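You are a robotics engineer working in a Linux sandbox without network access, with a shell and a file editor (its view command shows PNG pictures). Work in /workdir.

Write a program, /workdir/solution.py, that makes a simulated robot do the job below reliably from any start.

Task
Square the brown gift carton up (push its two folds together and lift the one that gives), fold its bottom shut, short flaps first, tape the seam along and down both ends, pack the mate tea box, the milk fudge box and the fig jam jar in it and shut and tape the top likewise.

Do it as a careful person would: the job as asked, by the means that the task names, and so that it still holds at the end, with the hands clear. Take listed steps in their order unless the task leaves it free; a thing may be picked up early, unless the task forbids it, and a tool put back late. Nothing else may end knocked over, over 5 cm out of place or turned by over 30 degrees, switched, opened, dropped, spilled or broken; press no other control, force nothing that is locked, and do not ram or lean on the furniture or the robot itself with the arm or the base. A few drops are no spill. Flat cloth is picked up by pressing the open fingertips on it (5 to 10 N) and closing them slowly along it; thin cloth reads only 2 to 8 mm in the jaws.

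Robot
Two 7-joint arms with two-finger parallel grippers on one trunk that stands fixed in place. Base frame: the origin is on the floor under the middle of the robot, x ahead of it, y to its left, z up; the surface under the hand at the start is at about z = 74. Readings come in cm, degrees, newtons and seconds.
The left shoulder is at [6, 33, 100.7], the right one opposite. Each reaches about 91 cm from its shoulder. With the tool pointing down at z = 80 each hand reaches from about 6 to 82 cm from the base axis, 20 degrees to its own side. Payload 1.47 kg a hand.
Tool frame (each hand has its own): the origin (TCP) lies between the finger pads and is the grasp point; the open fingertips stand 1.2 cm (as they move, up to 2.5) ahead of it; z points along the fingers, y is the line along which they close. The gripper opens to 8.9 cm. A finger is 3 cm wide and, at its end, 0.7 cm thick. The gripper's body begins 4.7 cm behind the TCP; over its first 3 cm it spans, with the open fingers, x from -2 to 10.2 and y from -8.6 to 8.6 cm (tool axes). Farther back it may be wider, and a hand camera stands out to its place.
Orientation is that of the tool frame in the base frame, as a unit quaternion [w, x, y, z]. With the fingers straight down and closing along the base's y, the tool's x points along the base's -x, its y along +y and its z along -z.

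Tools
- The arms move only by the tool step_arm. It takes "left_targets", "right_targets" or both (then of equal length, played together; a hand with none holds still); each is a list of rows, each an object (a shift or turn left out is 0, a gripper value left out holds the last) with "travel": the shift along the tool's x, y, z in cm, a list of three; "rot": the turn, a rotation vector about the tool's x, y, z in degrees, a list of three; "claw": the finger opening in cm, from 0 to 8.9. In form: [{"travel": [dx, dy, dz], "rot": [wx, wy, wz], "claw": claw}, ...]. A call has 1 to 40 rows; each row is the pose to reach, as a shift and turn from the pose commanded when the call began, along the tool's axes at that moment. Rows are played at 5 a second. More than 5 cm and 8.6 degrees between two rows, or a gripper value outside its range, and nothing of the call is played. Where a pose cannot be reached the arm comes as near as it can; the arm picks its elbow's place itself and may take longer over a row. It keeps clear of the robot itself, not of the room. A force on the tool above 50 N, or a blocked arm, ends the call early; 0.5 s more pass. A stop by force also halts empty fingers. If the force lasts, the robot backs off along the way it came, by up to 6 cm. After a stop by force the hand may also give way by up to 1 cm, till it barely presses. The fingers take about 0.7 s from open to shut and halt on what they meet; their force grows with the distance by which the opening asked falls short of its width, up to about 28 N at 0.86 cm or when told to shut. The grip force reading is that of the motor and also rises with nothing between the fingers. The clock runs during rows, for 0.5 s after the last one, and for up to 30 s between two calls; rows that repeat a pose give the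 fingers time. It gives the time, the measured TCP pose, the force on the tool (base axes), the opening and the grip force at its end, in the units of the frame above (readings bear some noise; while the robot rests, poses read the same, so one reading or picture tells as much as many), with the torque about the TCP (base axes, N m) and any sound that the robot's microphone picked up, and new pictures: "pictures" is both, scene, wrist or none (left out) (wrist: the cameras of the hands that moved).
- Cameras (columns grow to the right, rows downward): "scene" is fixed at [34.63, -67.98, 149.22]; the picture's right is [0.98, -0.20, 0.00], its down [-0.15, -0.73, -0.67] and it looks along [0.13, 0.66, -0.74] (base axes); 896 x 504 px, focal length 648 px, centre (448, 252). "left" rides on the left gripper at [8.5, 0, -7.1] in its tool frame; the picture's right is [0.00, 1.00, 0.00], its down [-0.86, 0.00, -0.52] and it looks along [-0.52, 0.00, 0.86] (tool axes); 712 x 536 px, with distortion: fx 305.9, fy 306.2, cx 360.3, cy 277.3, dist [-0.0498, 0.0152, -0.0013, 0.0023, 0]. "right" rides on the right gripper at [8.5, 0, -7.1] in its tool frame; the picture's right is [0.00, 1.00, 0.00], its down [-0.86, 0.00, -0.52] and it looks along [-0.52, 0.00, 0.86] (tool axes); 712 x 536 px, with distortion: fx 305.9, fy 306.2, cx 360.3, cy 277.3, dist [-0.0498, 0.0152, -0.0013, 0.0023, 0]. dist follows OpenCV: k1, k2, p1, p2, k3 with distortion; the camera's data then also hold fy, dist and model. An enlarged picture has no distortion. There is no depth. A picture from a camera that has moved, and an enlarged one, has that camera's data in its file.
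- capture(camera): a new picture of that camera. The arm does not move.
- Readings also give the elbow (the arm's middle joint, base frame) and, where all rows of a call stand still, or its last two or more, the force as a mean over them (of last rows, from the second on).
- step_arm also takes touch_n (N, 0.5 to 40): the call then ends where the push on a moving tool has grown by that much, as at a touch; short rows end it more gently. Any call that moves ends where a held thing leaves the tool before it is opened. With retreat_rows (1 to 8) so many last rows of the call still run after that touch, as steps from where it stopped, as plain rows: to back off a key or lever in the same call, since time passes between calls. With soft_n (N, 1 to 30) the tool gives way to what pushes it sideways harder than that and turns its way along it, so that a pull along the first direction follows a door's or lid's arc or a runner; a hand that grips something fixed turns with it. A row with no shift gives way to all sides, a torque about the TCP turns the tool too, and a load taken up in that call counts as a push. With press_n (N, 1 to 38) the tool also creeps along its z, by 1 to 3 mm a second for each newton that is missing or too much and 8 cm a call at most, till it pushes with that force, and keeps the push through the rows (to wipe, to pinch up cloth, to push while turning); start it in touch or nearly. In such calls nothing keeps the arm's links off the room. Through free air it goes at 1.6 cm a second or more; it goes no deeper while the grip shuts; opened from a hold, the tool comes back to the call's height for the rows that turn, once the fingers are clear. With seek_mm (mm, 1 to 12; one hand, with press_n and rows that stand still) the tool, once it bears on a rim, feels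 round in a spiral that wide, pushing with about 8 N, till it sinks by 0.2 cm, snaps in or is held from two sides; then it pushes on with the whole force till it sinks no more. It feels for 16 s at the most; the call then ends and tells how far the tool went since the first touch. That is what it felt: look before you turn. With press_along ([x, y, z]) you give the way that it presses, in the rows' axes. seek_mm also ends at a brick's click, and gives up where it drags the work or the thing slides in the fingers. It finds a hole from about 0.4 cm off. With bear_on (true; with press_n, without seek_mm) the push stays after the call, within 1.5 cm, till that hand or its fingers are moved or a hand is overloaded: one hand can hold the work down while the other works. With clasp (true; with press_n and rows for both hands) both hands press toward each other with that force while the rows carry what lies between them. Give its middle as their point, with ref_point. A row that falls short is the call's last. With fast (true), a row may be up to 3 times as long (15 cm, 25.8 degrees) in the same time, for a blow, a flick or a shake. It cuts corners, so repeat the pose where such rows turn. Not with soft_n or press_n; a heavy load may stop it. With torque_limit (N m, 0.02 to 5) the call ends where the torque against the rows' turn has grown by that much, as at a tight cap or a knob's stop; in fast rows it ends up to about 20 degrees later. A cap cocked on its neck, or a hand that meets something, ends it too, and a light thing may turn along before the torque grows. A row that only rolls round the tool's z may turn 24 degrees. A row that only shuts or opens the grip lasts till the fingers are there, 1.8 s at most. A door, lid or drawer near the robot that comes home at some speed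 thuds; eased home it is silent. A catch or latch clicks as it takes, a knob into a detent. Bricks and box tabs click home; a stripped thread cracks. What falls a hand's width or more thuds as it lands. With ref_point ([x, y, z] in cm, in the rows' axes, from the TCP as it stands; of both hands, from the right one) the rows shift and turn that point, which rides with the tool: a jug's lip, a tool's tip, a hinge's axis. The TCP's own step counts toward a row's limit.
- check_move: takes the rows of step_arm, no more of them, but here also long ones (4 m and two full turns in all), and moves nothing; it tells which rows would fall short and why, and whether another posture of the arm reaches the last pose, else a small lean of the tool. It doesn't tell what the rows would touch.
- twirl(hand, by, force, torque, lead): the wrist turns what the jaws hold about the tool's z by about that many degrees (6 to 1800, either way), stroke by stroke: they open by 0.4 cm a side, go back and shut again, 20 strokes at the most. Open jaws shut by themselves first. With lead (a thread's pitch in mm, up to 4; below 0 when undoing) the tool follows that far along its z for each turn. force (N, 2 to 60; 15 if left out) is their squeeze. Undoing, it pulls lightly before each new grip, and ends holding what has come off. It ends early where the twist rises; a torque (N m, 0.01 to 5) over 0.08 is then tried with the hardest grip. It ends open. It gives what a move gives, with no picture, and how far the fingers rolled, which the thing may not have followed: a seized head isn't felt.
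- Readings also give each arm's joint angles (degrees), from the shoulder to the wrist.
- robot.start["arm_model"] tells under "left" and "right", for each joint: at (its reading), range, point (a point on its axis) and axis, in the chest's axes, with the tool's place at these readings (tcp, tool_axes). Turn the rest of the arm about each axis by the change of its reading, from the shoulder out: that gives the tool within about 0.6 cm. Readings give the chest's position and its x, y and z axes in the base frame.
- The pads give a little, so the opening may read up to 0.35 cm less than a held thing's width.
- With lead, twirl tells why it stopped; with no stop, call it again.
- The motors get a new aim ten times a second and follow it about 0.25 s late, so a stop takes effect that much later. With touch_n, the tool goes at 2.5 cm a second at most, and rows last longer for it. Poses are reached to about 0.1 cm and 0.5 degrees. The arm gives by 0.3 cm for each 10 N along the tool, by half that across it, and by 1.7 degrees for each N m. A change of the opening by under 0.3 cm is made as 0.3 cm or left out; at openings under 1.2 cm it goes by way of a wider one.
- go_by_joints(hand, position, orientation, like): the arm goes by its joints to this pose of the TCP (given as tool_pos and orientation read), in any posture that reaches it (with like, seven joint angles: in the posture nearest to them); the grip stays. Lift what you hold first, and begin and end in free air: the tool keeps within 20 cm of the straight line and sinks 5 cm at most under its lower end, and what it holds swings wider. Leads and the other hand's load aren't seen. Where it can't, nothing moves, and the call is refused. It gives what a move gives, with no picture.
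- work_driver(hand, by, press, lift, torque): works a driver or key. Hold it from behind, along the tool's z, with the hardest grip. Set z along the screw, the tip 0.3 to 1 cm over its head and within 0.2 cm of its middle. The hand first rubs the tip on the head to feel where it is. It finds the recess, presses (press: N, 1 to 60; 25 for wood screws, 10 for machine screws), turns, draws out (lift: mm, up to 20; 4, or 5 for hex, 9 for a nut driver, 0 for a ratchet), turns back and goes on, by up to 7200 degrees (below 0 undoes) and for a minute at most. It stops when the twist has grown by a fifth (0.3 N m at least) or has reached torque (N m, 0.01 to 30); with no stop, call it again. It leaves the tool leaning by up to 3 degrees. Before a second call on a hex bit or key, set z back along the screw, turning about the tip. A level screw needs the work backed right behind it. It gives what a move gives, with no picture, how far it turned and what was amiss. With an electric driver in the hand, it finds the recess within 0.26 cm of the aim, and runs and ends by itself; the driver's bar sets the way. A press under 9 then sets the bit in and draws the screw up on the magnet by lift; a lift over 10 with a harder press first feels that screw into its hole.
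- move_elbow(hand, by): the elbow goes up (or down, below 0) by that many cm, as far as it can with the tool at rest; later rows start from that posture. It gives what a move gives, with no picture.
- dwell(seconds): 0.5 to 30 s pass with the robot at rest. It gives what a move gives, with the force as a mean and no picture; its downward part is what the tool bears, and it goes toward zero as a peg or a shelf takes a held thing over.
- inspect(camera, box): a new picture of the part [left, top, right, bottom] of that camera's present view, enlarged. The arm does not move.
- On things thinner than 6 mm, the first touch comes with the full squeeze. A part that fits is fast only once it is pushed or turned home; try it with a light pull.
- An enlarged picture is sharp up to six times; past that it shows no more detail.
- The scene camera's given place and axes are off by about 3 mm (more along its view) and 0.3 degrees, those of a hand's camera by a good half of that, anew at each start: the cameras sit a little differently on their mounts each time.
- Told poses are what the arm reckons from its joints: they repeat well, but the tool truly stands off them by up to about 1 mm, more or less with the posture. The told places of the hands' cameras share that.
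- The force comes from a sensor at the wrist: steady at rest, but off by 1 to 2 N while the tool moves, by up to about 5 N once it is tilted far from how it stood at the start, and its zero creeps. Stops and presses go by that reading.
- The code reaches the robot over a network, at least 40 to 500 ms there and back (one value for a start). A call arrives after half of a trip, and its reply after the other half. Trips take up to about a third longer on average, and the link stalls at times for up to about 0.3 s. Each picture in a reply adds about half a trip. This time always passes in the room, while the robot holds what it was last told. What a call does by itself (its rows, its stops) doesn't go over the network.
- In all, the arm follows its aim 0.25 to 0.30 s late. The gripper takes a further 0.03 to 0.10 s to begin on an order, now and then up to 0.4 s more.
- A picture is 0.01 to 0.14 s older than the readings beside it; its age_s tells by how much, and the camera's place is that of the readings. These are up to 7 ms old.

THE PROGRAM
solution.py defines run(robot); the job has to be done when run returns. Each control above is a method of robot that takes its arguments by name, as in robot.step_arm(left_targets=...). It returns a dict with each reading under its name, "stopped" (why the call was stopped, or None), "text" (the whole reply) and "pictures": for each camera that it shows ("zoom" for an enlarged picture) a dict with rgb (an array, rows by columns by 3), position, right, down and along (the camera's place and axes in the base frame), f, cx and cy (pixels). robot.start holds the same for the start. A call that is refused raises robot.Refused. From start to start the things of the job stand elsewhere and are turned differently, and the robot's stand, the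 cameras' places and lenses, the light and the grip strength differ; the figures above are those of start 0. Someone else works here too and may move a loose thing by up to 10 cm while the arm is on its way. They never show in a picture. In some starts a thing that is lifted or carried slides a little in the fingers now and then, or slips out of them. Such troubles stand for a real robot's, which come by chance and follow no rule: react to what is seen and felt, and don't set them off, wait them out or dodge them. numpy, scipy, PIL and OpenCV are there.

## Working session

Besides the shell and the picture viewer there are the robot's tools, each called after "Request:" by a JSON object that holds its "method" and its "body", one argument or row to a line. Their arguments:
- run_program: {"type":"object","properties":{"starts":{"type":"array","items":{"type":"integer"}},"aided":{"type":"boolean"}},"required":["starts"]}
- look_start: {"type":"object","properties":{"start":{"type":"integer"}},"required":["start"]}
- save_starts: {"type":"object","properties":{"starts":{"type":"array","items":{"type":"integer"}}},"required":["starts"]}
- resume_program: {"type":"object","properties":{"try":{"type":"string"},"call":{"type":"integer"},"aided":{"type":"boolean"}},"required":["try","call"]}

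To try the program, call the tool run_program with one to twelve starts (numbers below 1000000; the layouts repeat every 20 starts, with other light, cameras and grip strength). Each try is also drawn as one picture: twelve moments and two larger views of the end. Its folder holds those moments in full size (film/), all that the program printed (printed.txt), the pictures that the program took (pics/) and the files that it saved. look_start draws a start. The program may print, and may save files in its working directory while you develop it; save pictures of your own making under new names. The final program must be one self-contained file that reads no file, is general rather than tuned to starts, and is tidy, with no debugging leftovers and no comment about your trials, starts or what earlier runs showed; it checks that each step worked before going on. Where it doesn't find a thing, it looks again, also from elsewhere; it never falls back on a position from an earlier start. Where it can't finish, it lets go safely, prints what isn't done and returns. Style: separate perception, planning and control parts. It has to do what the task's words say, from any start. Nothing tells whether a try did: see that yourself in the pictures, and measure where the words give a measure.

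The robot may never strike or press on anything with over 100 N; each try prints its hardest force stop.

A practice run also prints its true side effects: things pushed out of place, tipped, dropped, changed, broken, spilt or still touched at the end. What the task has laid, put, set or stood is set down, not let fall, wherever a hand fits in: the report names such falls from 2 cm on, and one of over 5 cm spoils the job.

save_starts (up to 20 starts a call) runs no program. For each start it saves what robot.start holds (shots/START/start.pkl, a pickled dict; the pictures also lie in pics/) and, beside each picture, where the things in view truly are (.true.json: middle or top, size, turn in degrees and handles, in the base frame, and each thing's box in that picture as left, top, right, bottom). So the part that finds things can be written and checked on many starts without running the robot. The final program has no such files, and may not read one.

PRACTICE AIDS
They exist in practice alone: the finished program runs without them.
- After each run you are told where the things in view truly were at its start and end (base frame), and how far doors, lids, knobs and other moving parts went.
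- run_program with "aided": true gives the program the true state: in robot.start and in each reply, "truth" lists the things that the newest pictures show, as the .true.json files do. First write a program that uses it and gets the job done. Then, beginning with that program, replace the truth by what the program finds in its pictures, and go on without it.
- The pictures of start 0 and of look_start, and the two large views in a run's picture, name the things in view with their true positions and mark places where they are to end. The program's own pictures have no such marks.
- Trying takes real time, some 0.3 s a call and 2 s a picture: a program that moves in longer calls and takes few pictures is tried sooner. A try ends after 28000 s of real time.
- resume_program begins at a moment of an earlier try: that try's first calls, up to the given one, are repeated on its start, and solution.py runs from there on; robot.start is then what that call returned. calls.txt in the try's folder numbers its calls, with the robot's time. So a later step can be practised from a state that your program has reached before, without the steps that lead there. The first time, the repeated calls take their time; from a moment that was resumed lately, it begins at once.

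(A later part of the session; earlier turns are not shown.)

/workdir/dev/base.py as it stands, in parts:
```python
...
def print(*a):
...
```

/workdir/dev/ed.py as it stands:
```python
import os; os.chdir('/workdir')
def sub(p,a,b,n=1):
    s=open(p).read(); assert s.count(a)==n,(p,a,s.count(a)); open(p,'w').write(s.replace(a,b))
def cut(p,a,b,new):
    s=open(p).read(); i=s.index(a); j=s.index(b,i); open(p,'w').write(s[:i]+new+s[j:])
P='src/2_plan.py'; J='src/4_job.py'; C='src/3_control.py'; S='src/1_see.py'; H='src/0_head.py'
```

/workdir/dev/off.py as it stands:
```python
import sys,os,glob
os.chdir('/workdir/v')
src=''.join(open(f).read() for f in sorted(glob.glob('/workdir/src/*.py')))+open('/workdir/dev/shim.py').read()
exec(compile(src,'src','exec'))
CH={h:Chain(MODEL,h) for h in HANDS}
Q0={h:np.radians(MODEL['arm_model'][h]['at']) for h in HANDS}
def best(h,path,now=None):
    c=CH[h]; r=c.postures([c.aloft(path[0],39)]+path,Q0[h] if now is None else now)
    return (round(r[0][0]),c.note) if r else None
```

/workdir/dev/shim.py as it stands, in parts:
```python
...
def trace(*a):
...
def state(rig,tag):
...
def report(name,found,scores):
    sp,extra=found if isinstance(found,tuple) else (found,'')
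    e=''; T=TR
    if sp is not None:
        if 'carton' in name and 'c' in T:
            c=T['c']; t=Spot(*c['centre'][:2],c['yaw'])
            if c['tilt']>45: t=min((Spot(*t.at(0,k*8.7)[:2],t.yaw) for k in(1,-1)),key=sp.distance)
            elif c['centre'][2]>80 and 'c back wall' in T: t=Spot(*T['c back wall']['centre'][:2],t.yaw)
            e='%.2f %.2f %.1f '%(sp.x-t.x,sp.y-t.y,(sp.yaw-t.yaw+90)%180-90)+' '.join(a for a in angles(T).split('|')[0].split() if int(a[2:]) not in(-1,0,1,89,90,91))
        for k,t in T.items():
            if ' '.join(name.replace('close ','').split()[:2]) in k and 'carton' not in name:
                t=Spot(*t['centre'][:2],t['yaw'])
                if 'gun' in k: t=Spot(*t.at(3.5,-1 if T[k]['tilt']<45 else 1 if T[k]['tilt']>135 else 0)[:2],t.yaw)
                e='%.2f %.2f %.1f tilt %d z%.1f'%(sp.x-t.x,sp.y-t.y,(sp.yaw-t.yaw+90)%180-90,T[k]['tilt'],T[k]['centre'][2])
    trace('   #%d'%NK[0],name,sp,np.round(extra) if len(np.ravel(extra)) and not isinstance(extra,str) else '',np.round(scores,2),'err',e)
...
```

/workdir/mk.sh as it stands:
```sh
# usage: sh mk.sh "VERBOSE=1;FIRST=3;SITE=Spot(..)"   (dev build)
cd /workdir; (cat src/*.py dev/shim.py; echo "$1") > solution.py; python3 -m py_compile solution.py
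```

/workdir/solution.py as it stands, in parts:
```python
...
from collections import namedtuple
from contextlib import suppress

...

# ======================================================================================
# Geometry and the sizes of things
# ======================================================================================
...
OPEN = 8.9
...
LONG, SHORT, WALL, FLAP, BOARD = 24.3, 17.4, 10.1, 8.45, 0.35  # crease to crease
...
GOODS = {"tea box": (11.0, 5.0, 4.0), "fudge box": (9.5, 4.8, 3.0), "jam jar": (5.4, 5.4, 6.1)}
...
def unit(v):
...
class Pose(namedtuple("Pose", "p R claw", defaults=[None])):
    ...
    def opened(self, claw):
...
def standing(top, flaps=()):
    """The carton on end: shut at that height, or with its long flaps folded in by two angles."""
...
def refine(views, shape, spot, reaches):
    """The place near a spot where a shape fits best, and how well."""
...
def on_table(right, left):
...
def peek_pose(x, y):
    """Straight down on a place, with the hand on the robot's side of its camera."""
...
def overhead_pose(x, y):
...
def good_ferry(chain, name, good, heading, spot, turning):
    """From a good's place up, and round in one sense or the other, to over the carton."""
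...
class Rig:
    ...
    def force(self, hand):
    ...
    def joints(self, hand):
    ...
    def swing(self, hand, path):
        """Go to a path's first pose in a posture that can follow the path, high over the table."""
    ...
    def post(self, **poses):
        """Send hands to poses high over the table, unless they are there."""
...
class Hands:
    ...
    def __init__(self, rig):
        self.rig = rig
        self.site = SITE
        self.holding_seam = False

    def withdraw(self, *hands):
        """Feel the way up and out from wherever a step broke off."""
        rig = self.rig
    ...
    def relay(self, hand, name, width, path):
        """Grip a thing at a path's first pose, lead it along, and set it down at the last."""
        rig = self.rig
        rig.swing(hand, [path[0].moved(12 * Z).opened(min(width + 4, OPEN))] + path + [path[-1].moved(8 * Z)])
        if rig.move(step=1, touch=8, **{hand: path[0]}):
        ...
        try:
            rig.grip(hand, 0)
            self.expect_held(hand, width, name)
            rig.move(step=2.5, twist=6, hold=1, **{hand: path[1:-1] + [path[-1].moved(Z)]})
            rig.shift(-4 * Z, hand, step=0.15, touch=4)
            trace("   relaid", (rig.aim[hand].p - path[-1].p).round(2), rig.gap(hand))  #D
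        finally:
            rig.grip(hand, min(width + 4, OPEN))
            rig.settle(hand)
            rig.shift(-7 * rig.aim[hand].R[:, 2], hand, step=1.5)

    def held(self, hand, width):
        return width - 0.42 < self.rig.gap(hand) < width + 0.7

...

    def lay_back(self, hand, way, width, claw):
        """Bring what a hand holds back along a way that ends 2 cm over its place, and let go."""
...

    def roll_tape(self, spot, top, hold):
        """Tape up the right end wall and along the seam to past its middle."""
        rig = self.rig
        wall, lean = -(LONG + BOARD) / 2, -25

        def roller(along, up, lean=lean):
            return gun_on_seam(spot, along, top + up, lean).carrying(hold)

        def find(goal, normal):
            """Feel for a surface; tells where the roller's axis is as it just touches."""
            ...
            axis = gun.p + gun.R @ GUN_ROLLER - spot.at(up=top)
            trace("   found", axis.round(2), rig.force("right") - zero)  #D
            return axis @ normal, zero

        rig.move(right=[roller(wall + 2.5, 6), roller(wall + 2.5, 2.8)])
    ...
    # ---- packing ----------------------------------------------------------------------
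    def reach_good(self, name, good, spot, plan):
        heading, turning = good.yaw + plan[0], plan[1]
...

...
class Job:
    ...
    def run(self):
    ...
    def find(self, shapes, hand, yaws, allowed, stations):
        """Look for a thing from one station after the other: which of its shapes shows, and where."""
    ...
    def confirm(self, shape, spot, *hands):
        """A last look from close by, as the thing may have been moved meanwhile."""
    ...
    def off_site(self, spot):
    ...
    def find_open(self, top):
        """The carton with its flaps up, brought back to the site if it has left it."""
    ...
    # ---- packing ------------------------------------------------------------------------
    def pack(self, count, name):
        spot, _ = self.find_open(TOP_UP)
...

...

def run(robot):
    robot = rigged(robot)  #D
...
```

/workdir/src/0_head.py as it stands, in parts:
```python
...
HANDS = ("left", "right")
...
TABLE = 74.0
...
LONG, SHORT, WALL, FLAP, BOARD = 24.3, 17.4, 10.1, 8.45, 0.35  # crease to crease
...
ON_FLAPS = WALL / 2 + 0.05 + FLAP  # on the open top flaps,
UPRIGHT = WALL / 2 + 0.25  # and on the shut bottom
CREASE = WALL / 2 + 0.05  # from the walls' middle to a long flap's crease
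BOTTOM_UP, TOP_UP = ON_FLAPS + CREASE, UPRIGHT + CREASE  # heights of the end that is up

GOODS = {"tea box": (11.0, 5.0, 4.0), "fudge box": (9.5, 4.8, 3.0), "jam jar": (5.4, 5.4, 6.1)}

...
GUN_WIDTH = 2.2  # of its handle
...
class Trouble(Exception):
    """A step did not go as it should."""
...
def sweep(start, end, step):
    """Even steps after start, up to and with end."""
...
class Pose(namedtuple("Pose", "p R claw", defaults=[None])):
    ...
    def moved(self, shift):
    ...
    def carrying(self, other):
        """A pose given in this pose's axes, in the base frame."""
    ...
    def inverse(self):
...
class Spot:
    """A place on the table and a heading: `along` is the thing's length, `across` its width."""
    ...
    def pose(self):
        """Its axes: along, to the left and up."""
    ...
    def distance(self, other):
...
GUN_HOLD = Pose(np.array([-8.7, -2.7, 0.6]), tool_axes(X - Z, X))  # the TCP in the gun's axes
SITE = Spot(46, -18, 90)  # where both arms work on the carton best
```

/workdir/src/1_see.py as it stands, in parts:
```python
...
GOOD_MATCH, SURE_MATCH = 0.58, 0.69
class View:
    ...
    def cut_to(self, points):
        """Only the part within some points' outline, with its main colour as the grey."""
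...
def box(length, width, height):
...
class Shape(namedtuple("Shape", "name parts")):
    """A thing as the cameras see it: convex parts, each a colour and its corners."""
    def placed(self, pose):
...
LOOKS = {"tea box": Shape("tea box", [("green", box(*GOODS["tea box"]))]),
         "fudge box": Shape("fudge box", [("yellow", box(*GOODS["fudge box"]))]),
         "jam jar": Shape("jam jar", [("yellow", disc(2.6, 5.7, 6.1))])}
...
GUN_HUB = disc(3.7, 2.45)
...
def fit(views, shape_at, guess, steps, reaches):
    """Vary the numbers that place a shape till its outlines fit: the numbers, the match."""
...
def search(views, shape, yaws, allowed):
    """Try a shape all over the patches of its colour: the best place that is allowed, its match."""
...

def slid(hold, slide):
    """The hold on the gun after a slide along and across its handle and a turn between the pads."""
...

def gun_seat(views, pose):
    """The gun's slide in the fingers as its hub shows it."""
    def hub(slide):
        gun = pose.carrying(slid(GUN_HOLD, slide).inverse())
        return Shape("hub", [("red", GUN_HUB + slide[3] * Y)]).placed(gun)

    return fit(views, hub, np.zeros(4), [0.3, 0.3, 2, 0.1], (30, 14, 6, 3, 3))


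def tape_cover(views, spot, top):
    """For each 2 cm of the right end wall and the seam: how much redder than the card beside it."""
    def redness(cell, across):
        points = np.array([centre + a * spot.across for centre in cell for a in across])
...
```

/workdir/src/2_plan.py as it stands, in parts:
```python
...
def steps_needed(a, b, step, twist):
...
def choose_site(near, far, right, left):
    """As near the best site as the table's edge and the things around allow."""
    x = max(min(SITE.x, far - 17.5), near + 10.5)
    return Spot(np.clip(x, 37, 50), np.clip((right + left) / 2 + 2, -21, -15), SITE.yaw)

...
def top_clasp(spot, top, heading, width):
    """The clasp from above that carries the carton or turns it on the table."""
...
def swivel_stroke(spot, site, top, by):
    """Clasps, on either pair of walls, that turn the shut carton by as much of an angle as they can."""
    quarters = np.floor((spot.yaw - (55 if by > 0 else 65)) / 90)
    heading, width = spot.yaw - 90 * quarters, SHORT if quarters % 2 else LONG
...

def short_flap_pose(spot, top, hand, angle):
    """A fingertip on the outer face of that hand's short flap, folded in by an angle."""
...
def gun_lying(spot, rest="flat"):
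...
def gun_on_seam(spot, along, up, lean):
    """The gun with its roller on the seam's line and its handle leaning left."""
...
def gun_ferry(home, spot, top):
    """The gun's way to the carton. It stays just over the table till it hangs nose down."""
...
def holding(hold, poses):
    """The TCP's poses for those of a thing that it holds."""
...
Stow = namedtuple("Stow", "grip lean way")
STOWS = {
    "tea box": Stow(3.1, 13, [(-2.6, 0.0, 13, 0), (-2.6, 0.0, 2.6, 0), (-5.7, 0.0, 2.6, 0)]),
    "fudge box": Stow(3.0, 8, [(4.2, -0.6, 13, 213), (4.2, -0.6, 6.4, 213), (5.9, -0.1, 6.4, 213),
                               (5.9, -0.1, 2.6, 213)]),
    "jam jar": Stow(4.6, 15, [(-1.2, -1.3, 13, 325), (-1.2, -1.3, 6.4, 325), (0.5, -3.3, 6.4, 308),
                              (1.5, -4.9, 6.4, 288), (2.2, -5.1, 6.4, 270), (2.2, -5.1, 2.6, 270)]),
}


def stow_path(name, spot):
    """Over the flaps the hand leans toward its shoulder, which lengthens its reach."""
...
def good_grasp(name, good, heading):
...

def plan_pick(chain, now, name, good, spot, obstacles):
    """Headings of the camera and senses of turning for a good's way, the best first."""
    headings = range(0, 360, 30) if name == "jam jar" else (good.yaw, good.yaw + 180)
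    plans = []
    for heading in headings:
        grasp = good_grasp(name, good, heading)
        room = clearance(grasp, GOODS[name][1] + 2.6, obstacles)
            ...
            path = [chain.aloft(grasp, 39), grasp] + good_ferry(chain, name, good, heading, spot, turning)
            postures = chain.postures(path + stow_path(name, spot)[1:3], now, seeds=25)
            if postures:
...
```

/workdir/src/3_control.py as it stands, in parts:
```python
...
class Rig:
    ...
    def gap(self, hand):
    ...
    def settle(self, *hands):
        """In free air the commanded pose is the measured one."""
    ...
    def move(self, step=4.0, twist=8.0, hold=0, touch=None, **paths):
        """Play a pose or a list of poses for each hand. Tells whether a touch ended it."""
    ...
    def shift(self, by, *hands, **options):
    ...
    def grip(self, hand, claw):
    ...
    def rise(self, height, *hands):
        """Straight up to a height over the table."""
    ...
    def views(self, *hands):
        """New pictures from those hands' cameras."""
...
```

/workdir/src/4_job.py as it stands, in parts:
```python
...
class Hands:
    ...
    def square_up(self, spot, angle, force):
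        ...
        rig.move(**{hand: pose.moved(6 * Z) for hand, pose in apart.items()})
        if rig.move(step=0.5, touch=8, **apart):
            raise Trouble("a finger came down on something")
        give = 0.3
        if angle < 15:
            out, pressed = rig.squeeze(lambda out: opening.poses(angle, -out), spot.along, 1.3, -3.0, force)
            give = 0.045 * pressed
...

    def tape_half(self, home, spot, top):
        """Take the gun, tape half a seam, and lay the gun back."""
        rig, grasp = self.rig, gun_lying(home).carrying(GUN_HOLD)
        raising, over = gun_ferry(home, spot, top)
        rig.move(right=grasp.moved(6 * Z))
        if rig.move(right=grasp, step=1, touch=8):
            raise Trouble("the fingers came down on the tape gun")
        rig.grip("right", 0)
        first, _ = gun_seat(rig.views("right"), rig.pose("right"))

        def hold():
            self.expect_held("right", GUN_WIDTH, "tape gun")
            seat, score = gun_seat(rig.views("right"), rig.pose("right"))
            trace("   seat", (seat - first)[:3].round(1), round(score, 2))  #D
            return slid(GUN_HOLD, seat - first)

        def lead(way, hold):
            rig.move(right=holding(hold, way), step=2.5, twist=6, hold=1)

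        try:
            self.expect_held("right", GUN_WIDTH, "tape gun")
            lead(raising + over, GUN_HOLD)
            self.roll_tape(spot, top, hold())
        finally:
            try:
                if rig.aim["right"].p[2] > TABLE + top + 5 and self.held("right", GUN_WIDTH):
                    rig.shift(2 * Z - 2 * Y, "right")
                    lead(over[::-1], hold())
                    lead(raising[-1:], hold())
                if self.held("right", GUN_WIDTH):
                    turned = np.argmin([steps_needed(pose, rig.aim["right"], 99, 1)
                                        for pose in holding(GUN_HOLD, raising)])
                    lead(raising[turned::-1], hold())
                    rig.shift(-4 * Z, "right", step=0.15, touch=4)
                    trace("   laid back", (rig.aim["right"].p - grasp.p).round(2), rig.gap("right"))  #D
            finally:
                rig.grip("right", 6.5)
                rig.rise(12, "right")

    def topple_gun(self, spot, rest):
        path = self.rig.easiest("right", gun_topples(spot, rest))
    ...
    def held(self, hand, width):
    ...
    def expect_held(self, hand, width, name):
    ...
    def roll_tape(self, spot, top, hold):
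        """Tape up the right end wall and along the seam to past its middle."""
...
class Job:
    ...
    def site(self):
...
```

```bash
cd /workdir && python3 - <<'E'
exec(open('/workdir/dev/ed.py').read())
# ---- perception
sub(S,'''def slid(hold, slide):''','''def locate_inside(view, spot):
    """The goods that show in the open carton from above, each with its place."""
    inner, found = view.cut_to(spot.pose().place(box(LONG - 0.6, SHORT - 0.6, 6))), {}
    for name, shape in LOOKS.items():
        colour, points = shape.parts[0]
        shape = Shape(name, [("greener" if colour == "green" else "brighter", points + FLOOR * Z)])
        place, score = search([inner], shape, headings(name),
                              lambda place: all(place.distance(other) > 4 for other in found.values()))
        report("inside " + name, place, [score])  #D
        if score >= GOOD_MATCH:
            found[name] = place
    return found


def headings(name):
    return [0] if name == "jam jar" else range(0, 180, 30)


def slid(hold, slide):''')
cut(S,'def gun_seat(','def tape_cover','''def gun_seat(views, pose):
    """The gun's slide in the fingers as its hub shows it; None where the hub is out of view."""
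    def hub(slide):
        gun = pose.carrying(slid(GUN_HOLD, slide).inverse())
        return Shape("hub", [("red", GUN_HUB + slide[3] * Y)]).placed(gun)

    slide, score = fit(views, hub, np.zeros(4), [0.3, 0.3, 2, 0.1], (30, 14, 6, 3, 3))
    trace("   seat", slide.round(1), round(score, 2))  #D
    return slide[:3] if score > SURE_MATCH and (np.abs(slide) < [6, 3, 25, 1.5]).all() else None


''')
sub(H,'''BOTTOM_UP, TOP_UP = ON_FLAPS + CREASE, UPRIGHT + CREASE  # heights of the end that is up
''','''BOTTOM_UP, TOP_UP = ON_FLAPS + CREASE, UPRIGHT + CREASE  # heights of the end that is up
FLOOR = 0.6  # of the upright carton, over the table
''')
# ---- planning
sub(P,'''    x = max(min(SITE.x, far - 17.5), near + 10.5)
    return Spot(np.clip(x, 37, 50), np.clip((right + left) / 2 + 2, -21, -15), SITE.yaw)''',
'''    x = np.clip(max(min(SITE.x, far - 17.5), near + 10.5), 37, 50)
    rightmost = np.interp(x, [46, 50], [-21, -19])
    return Spot(x, np.clip((right + left) / 2 + 2, rightmost, -15), SITE.yaw)''')
cut(P,'    quarters = np.floor(','def short_flap_pose','''    least = np.interp(site.x, [38, 50], [70, 55])  # of the headings that both arms reach
    quarters = np.floor((spot.yaw - least + 5 * np.sign(by)) / 90)
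    heading, width = spot.yaw - 90 * quarters, SHORT if quarters % 2 else LONG
    return [top_clasp(spot, top, heading, width)] + [
        top_clasp(site, top, h, width) for h in sweep(heading, np.clip(heading + by, least, least + 90), 7)]


''')
cut(P,'STOWS = {','def stow_path','''STOWS = {
    "tea box": Stow(3.1, 3, [(-4.2, -0.3, 13, 325), (-5.2, -0.2, 7, 325), (-5.6, -0.2, 2.6, 325)]),
    "fudge box": Stow(3.0, 8, [(4.8, -0.2, 13, 205), (6.0, -0.1, 6.4, 205), (6.3, -0.1, 2.6, 205)]),
    "jam jar": Stow(3.5, 14, [(0.2, -2.6, 13, 315), (0.4, -3.0, 5.5, 315), (0.5, -4.2, 5.5, 293),
                              (0.6, -4.9, 5.5, 270), (0.6, -4.9, 2.6, 270)]),
}


''')
sub(P,'''def plan_pick(chain, now, name, good, spot, obstacles):
    """Headings of the camera and senses of turning for a good's way, the best first."""
    headings = range(0, 360, 30) if name == "jam jar" else (good.yaw, good.yaw + 180)
    plans = []
    for heading in headings:
''','''def regrasp(name, good, spot):
    """The grasp on a good that has fallen into the carton, and the way that lifts it out."""
    heading = spot.yaw + STOWS[name].way[-1][3]
    if name != "jam jar":
        heading += (good.yaw - heading + 90) % 180 - 90
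    grasp = good_grasp(name, good, heading).moved(FLOOR * Z)
    return grasp, [grasp.moved(20 * Z), stow_path(name, spot)[0]]


def plan_pick(chain, now, name, good, spot, obstacles):
    """Headings of the camera and senses of turning for a good's way, the best first."""
    plans = []
    for heading in range(0, 360, 30) if name == "jam jar" else (good.yaw, good.yaw + 180):
''')
sub(P,"stow_path(name, spot)[1:3], now","stow_path(name, spot)[1:], now")
# ---- hands
sub(J,'''        if rig.move(step=0.5, touch=8, **apart):
            raise Trouble("a finger came down on something")
''','''        rig.move(step=0.5, touch=8, **apart)
        trace("   down", [round(rig.aim[hand].p[2] - apart[hand].p[2], 2) for hand in HANDS])  #D
        if max(rig.aim[hand].p[2] - apart[hand].p[2] for hand in HANDS) > 0.25:
            raise Trouble("a finger came down on something")
''')
cut(J,'    def tape_half(','    def topple_gun','''    def tape_half(self, home, spot, top):
        """Take the gun, tape half a seam, and lay the gun back."""
        rig, grasp = self.rig, gun_lying(home).carrying(GUN_HOLD)
        raising, over = gun_ferry(home, spot, top)
        rig.move(right=grasp.moved(6 * Z))
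        if rig.move(right=grasp, step=1, touch=8):
            raise Trouble("the fingers came down on the tape gun")
        rig.grip("right", 0)
        self.first_seat = gun_seat(rig.views("right"), rig.pose("right"))
        try:
            self.expect_held("right", GUN_WIDTH, "tape gun")
            if self.first_seat is None:
                raise Trouble("the tape gun lies askew in the fingers")
            self.lead_gun(raising + over, GUN_HOLD)
            hold = self.gun_hold()
            if hold is None or steps_needed(hold, GUN_HOLD, 3, 12) > 1:
                raise Trouble("the tape gun has slid in the fingers")
            self.roll_tape(spot, top, hold)
        finally:
            with suppress(Trouble):
                self.bring_gun_back(raising, over)
            self.put_down("right", GUN_WIDTH, 6.5)
            rig.rise(12, "right")

    def gun_hold(self):
        """The hold on the gun as it is now; None where it has slid too far to be seen."""
        self.expect_held("right", GUN_WIDTH, "tape gun")
        seat = gun_seat(self.rig.views("right"), self.rig.pose("right"))
        return None if seat is None else slid(GUN_HOLD, seat - self.first_seat)

    def lead_gun(self, way, hold):
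        self.rig.move(right=holding(hold, way), step=2.5, twist=6, hold=1)

    def bring_gun_back(self, raising, over):
        """Back the way it came. After a long slide its nose feels for the table to tell the hold."""
        rig, hanging = self.rig, raising[-1].carrying(GUN_HOLD)
        if self.first_seat is None:
            return
        hold = self.gun_hold()
        if rig.aim["right"].p[2] > hanging.p[2] - 8 and rig.aim["right"].p[1] > hanging.p[1] + 1 \\
                or rig.aim["right"].p[2] > hanging.p[2] + 3:
            self.lead_gun(over[::-1], hold or slid(GUN_HOLD, [11, 0, 0]))
            hold = self.gun_hold()
            if hold:
                self.lead_gun(raising[-1:], hold)
                hold = self.gun_hold()
            else:
                rig.move(right=hanging.moved(-2 * Z), step=0.4, touch=4)
                hold = slid(GUN_HOLD, [rig.aim["right"].p[2] - hanging.p[2] + 1.5, 0, 0])
                trace("   felt", hold.p)  #D
        turned = np.argmin([steps_needed(pose, rig.aim["right"], 99, 1) for pose in holding(GUN_HOLD, raising)])
        self.lead_gun(raising[turned::-1], hold or GUN_HOLD)

    def put_down(self, hand, width, claw):
        """Lower what a hand holds till it is borne, and only then let go."""
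        rig = self.rig
        with suppress(Trouble):
            if self.held(hand, width) and not rig.shift(-3 * Z, hand, step=0.15, touch=4):
                rig.shift((TABLE + 2 - rig.aim[hand].p[2]) * Z, hand, step=0.4, touch=4)
        trace("   put down", rig.aim[hand].p.round(2), rig.gap(hand))  #D
        rig.grip(hand, claw)
        rig.settle(hand)

''')
E
grep -n "def gun_ferry" -A8 src/2_plan.py | head -12; cat > /tmp/b.py <<'E'
exec(open('/workdir/dev/off.py').read())
for top in (BOTTOM_UP,TOP_UP):
    r,o=gun_ferry(Spot(46.5,-47,10),Spot(46,-15,90),top)
    print([ (p.p-[0,0,74]).round(1).tolist() for p in holding(GUN_HOLD,r[::3]+o+[gun_on_seam(Spot(46,-15,90),a,top+u,l) for a,u,l in ((-16,-5.2,-25),(-12,1,-25),(5,1,0))])])
E
python3 /tmp/b.py
```

```text
308:def gun_ferry(home, spot, top):
309-    """The gun's way to the carton. It stays just over the table till it hangs nose down."""
310-    start = gun_lying(home).carrying(GUN_HOLD).p
311-    end = np.array([np.clip(start[0] - 6, 36, 48), spot.y - 37, 0])
312-    way = [gun_skimming(turn(Z, home.yaw * (1 - angle / 180)) @ turn(X - Z, -angle), GUN_HOLD,
313-                        start + (end - start) * min(1, angle / 72)) for angle in range(0, 181, 12)]
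314-    return way, [way[-1].moved((top - 2) * Z), gun_on_seam(spot, -18, top + 8, -25)]
315-
316-
[[38.4, -51.2, 4.2], [37.2, -51.6, 8.1], [36.0, -52.0, 11.8], [36.0, -52.0, 14.4], [36.0, -52.0, 18.4], [36.0, -52.0, 21.3], [36.0, -52.0, 38.0], [45.4, -44.1, 42.7], [45.4, -42.1, 29.5], [45.4, -38.1, 35.7], [45.4, -13.3, 39.0]]
[[38.4, -51.2, 4.2], [37.2, -51.6, 8.1], [36.0, -52.0, 11.8], [36.0, -52.0, 14.4], [36.0, -52.0, 18.4], [36.0, -52.0, 21.3], [36.0, -52.0, 29.7], [45.4, -44.1, 34.5], [45.4, -42.1, 21.3], [45.4, -38.1, 27.5], [45.4, -13.3, 30.7]]
```

```bash
cd /workdir && python3 - <<'E'
exec(open('/workdir/dev/ed.py').read())
cut(J,'    def tape_half(','    def put_down','''    def tape_half(self, home, spot, top):
        """Take the gun, tape half a seam, and lay the gun back."""
        rig, grasp = self.rig, gun_lying(home).carrying(GUN_HOLD)
        raising, over = gun_ferry(home, spot, top)
        rig.move(right=grasp.moved(6 * Z))
        if rig.move(right=grasp, step=1, touch=8):
            raise Trouble("the fingers came down on the tape gun")
        with ExitStack() as way_back:
            way_back.callback(self.put_down, "right", GUN_WIDTH, 6.5)
            rig.grip("right", 0)
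            self.first_seat = np.zeros(3)
            self.first_seat = self.firm_seat(1.5, 6)
            way_back.callback(self.level_gun, raising)
            self.lead_gun(raising, GUN_HOLD)
            way_back.callback(self.lower_gun, raising[-1], over)
            self.lead_gun(over, GUN_HOLD)
            self.roll_tape(spot, top, slid(GUN_HOLD, self.firm_seat(3, 12)))

    def seat(self):
        """The gun's slide since it was gripped; None where it has slid too far to be seen."""
        self.expect_held("right", GUN_WIDTH, "tape gun")
        seat = gun_seat(self.rig.views("right"), self.rig.pose("right"))
        return None if seat is None else seat - self.first_seat

    def firm_seat(self, along, angle):
        seat = self.seat()
        if seat is None or (np.abs(seat) > [along, 1.2, angle]).any():
            raise Trouble("the tape gun lies askew in the fingers")
        return seat

    def lead_gun(self, way, hold):
        self.rig.move(right=holding(hold, way), step=2.5, twist=6, hold=1)

    def lower_gun(self, hanging, over):
        """From the carton down to just over the table, which a gun that has slid far feels for."""
        rig = self.rig
        self.expect_held("right", GUN_WIDTH, "tape gun")
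        rig.shift(2 * Z - 2 * Y, "right")
        seat = self.seat()
        self.lead_gun(over[::-1], slid(GUN_HOLD, [11, 0, 0] if seat is None else seat))
        seat = self.seat()
        if seat is not None:
            self.lead_gun([hanging], slid(GUN_HOLD, seat))
        elif rig.move(right=hanging.carrying(GUN_HOLD), step=0.4, touch=4):
            rig.shift(1.5 * Z, "right")

    def level_gun(self, raising):
        """Turn the gun back along the way that raised it, from where on that way it is."""
        seat, now = self.seat(), self.rig.aim["right"]
        poses = holding(GUN_HOLD, raising)
        turned = np.argmin([steps_needed(pose, now, 99, 1) for pose in poses])
        if seat is None:
            seat = [np.clip(now.p[2] - poses[turned].p[2], 0, 11), 0, 0]
            trace("   felt", seat)  #D
        self.lead_gun(raising[turned::-1], slid(GUN_HOLD, seat))

''')
sub(H,"from contextlib import suppress","from contextlib import ExitStack, suppress")
sub(J,'''        rig.grip(hand, claw)
        rig.settle(hand)

''','''        rig.grip(hand, claw)
        rig.settle(hand)
        rig.shift(7 * unit(Z - rig.aim[hand].R[:, 2]), hand, step=2)

''')
cut(J,'''        try:
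            rig.grip(hand, 0)''','    def held(','''        try:
            rig.grip(hand, 0)
            self.expect_held(hand, width, name)
            rig.move(step=2.5, twist=6, hold=1, **{hand: path[1:-1] + [path[-1].moved(Z)]})
        finally:
            self.put_down(hand, width, min(width + 4, OPEN))

''')
cut(J,'    def lay_back(','    def roll_tape','')
sub(J,'''        self.holding_seam = False

    def withdraw''','''        self.holding_seam = False
        self.first_seat = None

    def withdraw''')
sub(J,'''        wall, lean = -(LONG + BOARD) / 2, -25

        def roller(along, up, lean=lean):
            return gun_on_seam(spot, along, top + up, lean).carrying(hold)
''','''        wall, lean, sag = -(LONG + BOARD) / 2, -25, np.zeros(3)

        def roller(along, up, lean=lean):
            return gun_on_seam(spot, along, top + up, lean).carrying(hold).moved(-sag)
''')
sub(J,'''            trace("   found", axis.round(2), rig.force("right") - zero)  #D
''','''            trace("   found", axis.round(2), rig.force("right") - zero)  #D
            sag[:] += 0.7 * (axis @ spot.across) * spot.across
''')
cut(J,'    def reach_good(','# ======================================================================================\n# The job: its steps','''    def reach_good(self, grasp, ferry, stow):
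        self.rig.swing("left", [ferry[0].opened(OPEN), grasp] + ferry + stow)

    def pack(self, name, grasp, ferry, stow, spare):
        """Take a good, carry it over the carton and stow it; or else lay it back."""
        rig, (_, width, thickness) = self.rig, GOODS[name]
        rig.move(left=ferry[0].opened(width + spare), hold=1)
        if rig.move(left=grasp, step=1, touch=5):
            raise Trouble("the fingers came down on the " + name)
        rig.grip("left", width - 0.6)
        if not self.held("left", width) and thickness < width:  # it may lie on its side
            width = thickness
            rig.grip("left", width - 0.6)
        way = [grasp.moved(2 * Z)]
        try:
            for leg in (ferry[:1], ferry[1:]):
                self.expect_held("left", width, name)
                rig.move(left=leg, step=3, twist=7, hold=1)
                way += leg
            state(rig, "ferried")  #D
            self.expect_held("left", width, name)
            self.stow(stow, width)
        except Trouble:
            if self.held("left", width):
                with suppress(Trouble):
                    rig.move(left=way[::-1], step=2.5, twist=6, hold=1)
                self.put_down("left", width, width + spare)
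            raise

    def stow(self, path, width):
        """Feel the way into the carton with the held good, set it down, and come out the same way."""
        rig, passed = self.rig, path[:1]
        try:
            for pose in path[1:]:
                if rig.move(left=pose, step=1.5, twist=5, touch=7):
                    trace("   bump", len(passed), (rig.aim["left"].p - pose.p).round(1), rig.force("left"))  #D
                    raise Trouble("the way into the carton is blocked")
                passed.append(pose)
            rig.move(left=path[-1].moved(-3 * Z), step=0.15, touch=3)
            trace("   put %.2f" % (rig.aim["left"].p[2] - path[-1].p[2] + 2.6))  #D
            rig.shift(0.1 * Z, "left")
            rig.grip("left", width + 0.9)
            rig.settle("left")
            passed = [pose.moved(Z * max(0, path[-1].p[2] + 3.8 - pose.p[2])) for pose in passed]
        finally:
            rig.move(left=passed[::-1], step=2, twist=6)


''')
cut(J,'    def pack(self, count, name):','def run(robot)','''    def look_inside(self):
        """The upright carton as seen from above, and the goods in it."""
        for _ in range(2):
            self.rig.post(left=peek_pose(self.site.x, self.site.y + 2))
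            views = self.rig.views("left")
            spot, score = refine(views, standing(TOP_UP, (0, 0)), self.site, (12, 6, 2.5))
            report("carton above", spot, [score])  #D
            if score >= GOOD_MATCH - 0.1 and not self.off_site(spot):
                return spot, locate_inside(views[0], spot)
            self.find_open(TOP_UP)
        raise Trouble("the inside of the carton is not seen")

    def pack(self, count, name):
        spot, inside = self.look_inside()
        stow = stow_path(name, spot)
        if not count or name not in inside:
            self.hands.pack(name, *self.approach_good(count, name, spot), stow, 2.6)
        elif count < 3:  # it has slipped from the hand and fallen in: set it down in its own place
            grasp, ferry = regrasp(name, inside[name], spot)
            self.hands.reach_good(grasp, ferry, stow)
            self.hands.pack(name, grasp, ferry, stow, 1.4)
        if name not in self.look_inside()[1]:
            raise Trouble("it is not seen in the carton")

    def approach_good(self, count, name, spot):
        """Find a good on the table and bring the left hand over it: its grasp and its way on."""
        chain, beside = self.rig.chains["left"], on_table(spot.y + 12, 50)
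        stations = [overhead_pose(54, 14), overhead_pose(38, 22), peek_pose(64, 8)]
        _, good = self.find({name: LOOKS[name]}, "left", headings(name), beside, stations)
        obstacles = [(spot, LONG, SHORT, TOP_UP + FLAP)]
        for other in list(GOODS)[list(GOODS).index(name) + 1:]:
            place, score = search(self.seen, LOOKS[other], headings(other), beside)
            if score >= GOOD_MATCH:
                obstacles.append((place, *GOODS[other]))
        plans = plan_pick(chain, self.rig.joints("left"), name, good, spot, obstacles)
        if not plans:
            raise Trouble("it is out of reach")
        offset, turning = plans[count // 2 % len(plans)]

        def way(good):
            heading = good.yaw + offset
            return good_grasp(name, good, heading), good_ferry(chain, name, good, heading, spot, turning)

        self.hands.reach_good(*way(good), stow_path(name, spot))
        close = self.confirm(LOOKS[name], good, "left")
        return way(Spot(close.x, close.y, good.yaw) if name == "jam jar" else close)


''')
E
sed -i 's/if .carton. in name and .c. in T:/if "carton" in name and "c" in T:/' dev/shim.py; sed -i "s/name.replace('close ','')/name.replace('close ','').replace('inside ','')/" dev/shim.py
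sh mk.sh "VERBOSE=0"; python3 -m pyflakes solution.py 2>/dev/null | head; grep -n "lay_back\|raising\[-1\]" src/*.py; for s in 6 11 2; do grep "== pack the tea" runs/041_start$s/log.txt; done; grep -c . runs/041_start6/calls.txt
```

```text
src/4_job.py:220:            way_back.callback(self.lower_gun, raising[-1], over)
== pack the tea box t1067 call 494
== pack the tea box t850 call 460
== pack the tea box t865 call 461
772
```

```bash
cd /workdir && python3 - <<'E'
exec(open('/workdir/dev/ed.py').read())
cut(J,'    def held(','    def roll_tape','''    def gripping(self, hand, width):
        return self.rig.gap(hand) > width - 0.42

    def expect_held(self, hand, width, name):
        if not self.gripping(hand, width) or self.rig.gap(hand) > width + 0.7:
            raise Trouble(f"the {name} is not in the hand")

''')
s=open(J).read().replace('self.held(','self.gripping(');open(J,'w').write(s)
E
sh mk.sh "VERBOSE=0;FIRST=8;SITE=Spot(46,-18.25,90)"
```

```text
(no output)
```

Request:
{"method": "resume_program", "body": {
  "try": "041_start6",
  "call": 494,
  "aided": true
}}

```text
start 6: the program ran to its end; ended at 1926 s after 376 calls; force stops 0; side effects: none; picture: runs/042_start6/film.png
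truly, at the start (base frame, cm): brown gift carton middle [57.9, -9.8, 74.2], turned -97.0 degrees; mate tea box middle [60.3, 10.8, 76.0], turned -65.0 degrees; brown gift carton inside top [53.4, -9.3, 82.8], turned -97.0 degrees; milk fudge box middle [60.1, 26.9, 75.5], turned -85.0 degrees; fig jam jar middle [50.9, 21.8, 77.0], turned -102.0 degrees; brown gift carton back bottom flap middle [46.6, -25.6, 75.2], turned to 0.0 degrees (shut 90.0, open 0.0); brown gift carton front bottom flap middle [48.5, -8.7, 74.2], turned to 0.0 degrees (shut 90.0, open 0.0); brown gift carton left bottom flap middle [49.3, -5.3, 74.9], turned to 0.0 degrees (shut 90.0, open 0.0); brown gift carton right bottom flap middle [46.6, -29.1, 74.5], turned to -0.0 degrees (shut 90.0, open 0.0); brown gift carton back wall middle [55.9, -26.6, 75.2], turned to 178.0 degrees (shut 90.0, open 0.0); brown gift carton left wall middle [58.3, -6.3, 74.9], turned to 2.0 degrees (shut 90.0, open 0.0); brown gift carton right wall middle [55.5, -30.2, 74.5], turned to 2.0 degrees (shut 90.0, open 0.0)
truly, at the end (base frame, cm): brown gift carton middle [54.8, -18.2, 79.2], turned -92.0 degrees; brown gift carton left top flap middle [46.5, -10.4, 83.9], turned to 90.0 degrees (shut 90.0, open 0.0); brown gift carton right top flap middle [45.7, -26.1, 83.9], turned to 90.0 degrees (shut 90.0, open 0.0); brown gift carton left wall middle [46.5, -6.0, 79.2], turned to 87.9 degrees (shut 90.0, open 0.0); brown gift carton right wall middle [45.7, -30.4, 79.2], turned to 87.9 degrees (shut 90.0, open 0.0); brown gift carton back top flap middle [41.8, -18.4, 84.3], turned to 90.3 degrees (shut 90.0, open 0.0); brown gift carton front top flap middle [50.5, -18.1, 84.3], turned to 90.3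 degrees (shut 90.0, open 0.0)
truly, parts that move: brown gift carton back bottom flap turns from 90 (shut) to 0 (open) degrees: 0 at the start, -0.2 to 90.3 on the way, 90 at the end; brown gift carton front bottom flap turns from 90 (shut) to 0 (open) degrees: 0 at the start, 0 to 90.3 on the way, 90 at the end; brown gift carton left bottom flap turns from 90 (shut) to 0 (open) degrees: 0 at the start, 0 to 116.7 on the way, 89.7 at the end; brown gift carton right bottom flap turns from 90 (shut) to 0 (open) degrees: -0 at the start, -0 to 116.5 on the way, 89.7 at the end; brown gift carton back wall turns from 90 (shut) to 0 (open) degrees: 178 at the start, 47.7 to 178 on the way, 92.1 at the end; brown gift carton left wall turns from 90 (shut) to 0 (open) degrees: 2 at the start, 2 to 132.3 on the way, 87.9 at the end; brown gift carton right wall turns from 90 (shut) to 0 (open) degrees: 2 at the start, 2 to 132.3 on the way, 87.9 at the end; brown gift carton left top flap turns from 90 (shut) to 0 (open) degrees: 0 at the start, 0 to 116.7 on the way, 90 at the end
The job is done.
```

```bash
cd /workdir; cat runs/042_start6/log.txt | sed -E 's/ [lrfb][bt]-?[0-9]+\b//g; s/ +/ /g; s/\[ /[/g; s/ RW[0-9]+| [BL]W[0-9]+//g' | grep -v "seat\|0.\] err" | cut -c1-130 | head -64
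```

```text
== pack the tea box t1066 call 0
 #1 carton above (46.39 -18.54 89.6) [0.73] err 0.29 0.06 -0.4
 #1 inside tea box None [0] err 
 #1 inside fudge box (51.46 -12.74 2.4) [0.31] err -8.64 -39.64 87.4 tilt 0 z75.5
 #1 inside jam jar (48.97 -13.20 -8.6) [0.47] err -1.93 -35.00 -86.6 tilt 0 z77.0
 #2 tea box tea box (60.01 11.00 116.0) [0.76] err -0.49 0.10 -0.0 tilt 0 z76.0
 #3 close tea box (60.58 10.59 115.0) [0.76] err 0.08 -0.31 -1.0 tilt 0 z76.0
 put 0.89
 #4 carton above (46.38 -18.46 89.6) [0.73] err 0.28 0.14 -0.4
 #4 inside tea box (46.47 -24.78 54.3) [0.84] err 0.27 -0.28 -0.7 tilt 0 z76.7
 #4 inside fudge box None [0] err 
 #4 inside jam jar None [0] err 
== pack the fudge box t1152 call 35
 #5 carton above (46.39 -18.51 89.6) [0.72] err 0.29 0.09 -0.4
 #5 inside tea box (46.48 -24.78 54.6) [0.85] err 0.28 -0.28 -0.4 tilt 0 z76.7
 #5 inside fudge box None [0] err 
 #5 inside jam jar None [0] err 
 #6 fudge box fudge box (60.00 27.23 95.4) [0.77] err -0.10 0.33 0.4 tilt 0 z75.5
 #7 close fudge box (60.34 27.22 95.0) [0.89] err 0.24 0.32 0.0 tilt 0 z75.5
 put 0.73
 #8 carton above (46.39 -18.45 89.6) [0.73] err 0.29 0.15 -0.4
 #8 inside tea box (46.47 -24.77 54.5) [0.86] err 0.27 -0.27 -0.5 tilt 0 z76.7
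 #8 inside fudge box (46.50 -12.11 114.8) [0.86] err 0.30 -0.21 -0.2 tilt 0 z76.2
 #8 inside jam jar None [0] err 
== pack the jam jar t1229 call 65
 #9 carton above (46.39 -18.48 89.6) [0.73] err 0.29 0.12 -0.4
 #9 inside tea box (46.47 -24.76 54.4) [0.86] err 0.27 -0.26 -0.6 tilt 0 z76.7
 #9 inside fudge box (46.50 -12.11 114.9) [0.87] err 0.30 -0.21 -0.1 tilt 0 z76.2
 #9 inside jam jar None [0] err 
 #10 jam jar jam jar (50.62 22.03 5.6) [0.89] err -0.28 0.23 -72.4 tilt 0 z77.0
 #11 close jam jar (50.79 21.61 23.7) [0.89] err -0.11 -0.19 -54.3 tilt 0 z77.0
 put 0.41
 #12 carton above (46.41 -18.47 89.6) [0.74] err 0.31 0.13 -0.4
 #12 inside tea box (46.49 -24.77 54.7) [0.84] err 0.29 -0.27 -0.3 tilt 0 z76.7
 #12 inside fudge box (46.57 -12.12 115.0) [0.86] err 0.37 -0.22 -0.0 tilt 0 z76.2
 #12 inside jam jar (41.75 -17.99 -3.0) [0.87] err 0.45 -0.19 9.0 tilt 0 z77.4
== shut the top and tape one half t1311 call 97
 #14 carton (45.61 -18.50 89.0) [4. -1.] [0.82] err -0.49 0.10 -1.0
 #15 carton (45.70 -18.88 89.1) [0.84] err -0.40 -0.18 -0.9
 tape [1.5 0.2 -0. 0. 0. -0.1 -0. -0. -0. -0. 0. -0. 0. 0. 0. ]
 #16 tape gun flat (61.11 -52.12 11.3) [0.87] err 
 #17 close tape gun (61.27 -51.74 11.6) [0.86] err 0.23 0.11 0.6 tilt 0 z76.9
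 found [-0.03 -9.77 0.97] [0.2 -0.5 1.8]
 found [-0.26 -13.02 -5.33] [0. -0.3 -0.2]
 pushes [6.9, 6.9, 6.0, 6.3, 7.7, 7.6, 7.6, 8.3, 8.7, 9.0, 9.4, 8.1, 8.0] 2.21 [0. 2.6 10.8]
 put down [53.5 -56.12 77.53] 2.21
 #23 carton (45.71 -18.86 89.1) [0.83] err -0.39 -0.16 -0.9
 tape [1.6 1.7 1.7 1.4 1.4 1.2 1. 0.9 0.8 0.9 0.9 0.1 0. 0. 0. ]
== see the tape gun back in its place t1570 call 202
 #24 tape gun flat (61.28 -51.92 12.0) [0.87] err 
== turn it round and tape the top's other half t1570 call 203
 #26 carton (45.66 -18.57 89.0) [0.83] err -0.44 0.13 -1.0
 squeezed -0.43 10.2
 set down [array([-0.34, 0.29, 0.35]), array([0.5 , -0.57, 0.63])] [-0.1 -0.4 0.4] [1.5 1.5 0.2]
 #28 carton (46.27 -18.24 148.2) [0.81] err -0.34 -0.11 0.2
 squeezed -0.54 10.0
 set down [array([-0.65, 0.02, -0.02]), array([0.48, -0.5 , 0.59])] [0.5 -0.4 -0.1] [0.9 1.7 0.6]
 #30 carton (45.71 -18.52 60.3) [0.81] err -0.26 -0.17 0.3
 squeezed -0.41 8.6
 set down [array([0.29, 0.56, 0.5 ]), array([-0.11, -0.5 , 0.49])] [1.7 1.2 0.2] [0.7 -0.2 0.6]
 #32 carton (45.73 -18.21 88.0) [0.82] err -0.37 -0.31 -0.0
 #33 carton (45.78 -18.63 87.7) [0.83] err -0.33 -0.74 -0.3
 tape [1.4 0.1 0. -0.1 -0. -0. -0. 0.9 0.9 0.9 1.1 1.5 0. 0. 0. ]
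 #34 tape gun flat (61.30 -51.94 12.0) [0.87] err 
```

View /workdir/runs/042_start6/film.png

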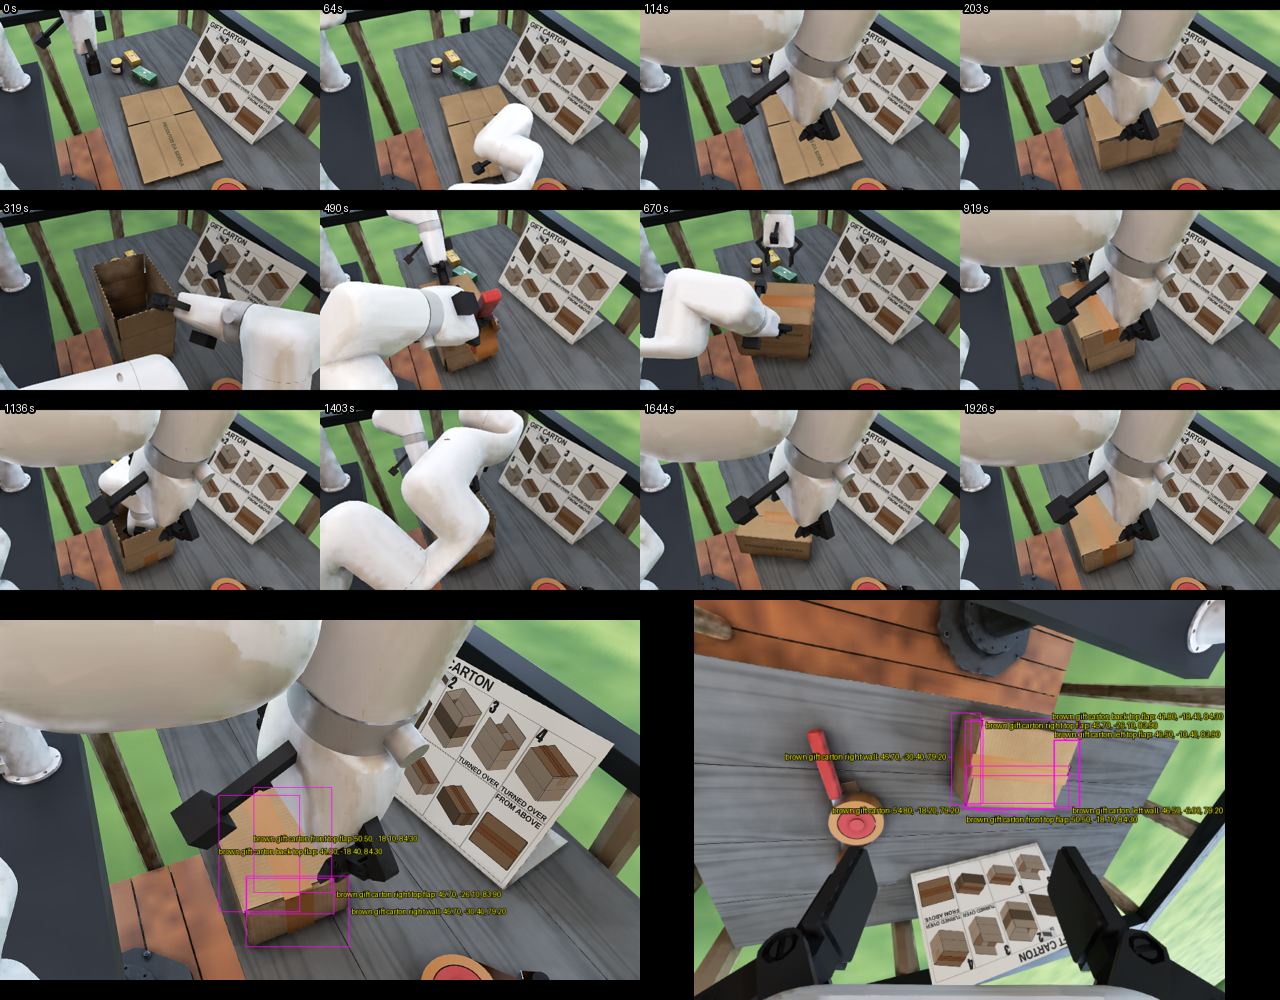

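```bash
cd /workdir && sh mk.sh "VERBOSE=0;TMAX=2700"; cat > sum.sh <<'E'
#!/bin/bash
# usage: sum.sh RUN : printed lines of all starts
for d in /workdir/runs/$(printf %03d $((10#$1)))_*; do echo "## $(basename $d) $(grep -h ' site' $d/log.txt 2>/dev/null| cut -c8-27)"; cut -c1-150 $d/printed.txt | uniq -c | sed -E 's/^ +//'; done
E
chmod +x sum.sh
```

```text
(no output)
```

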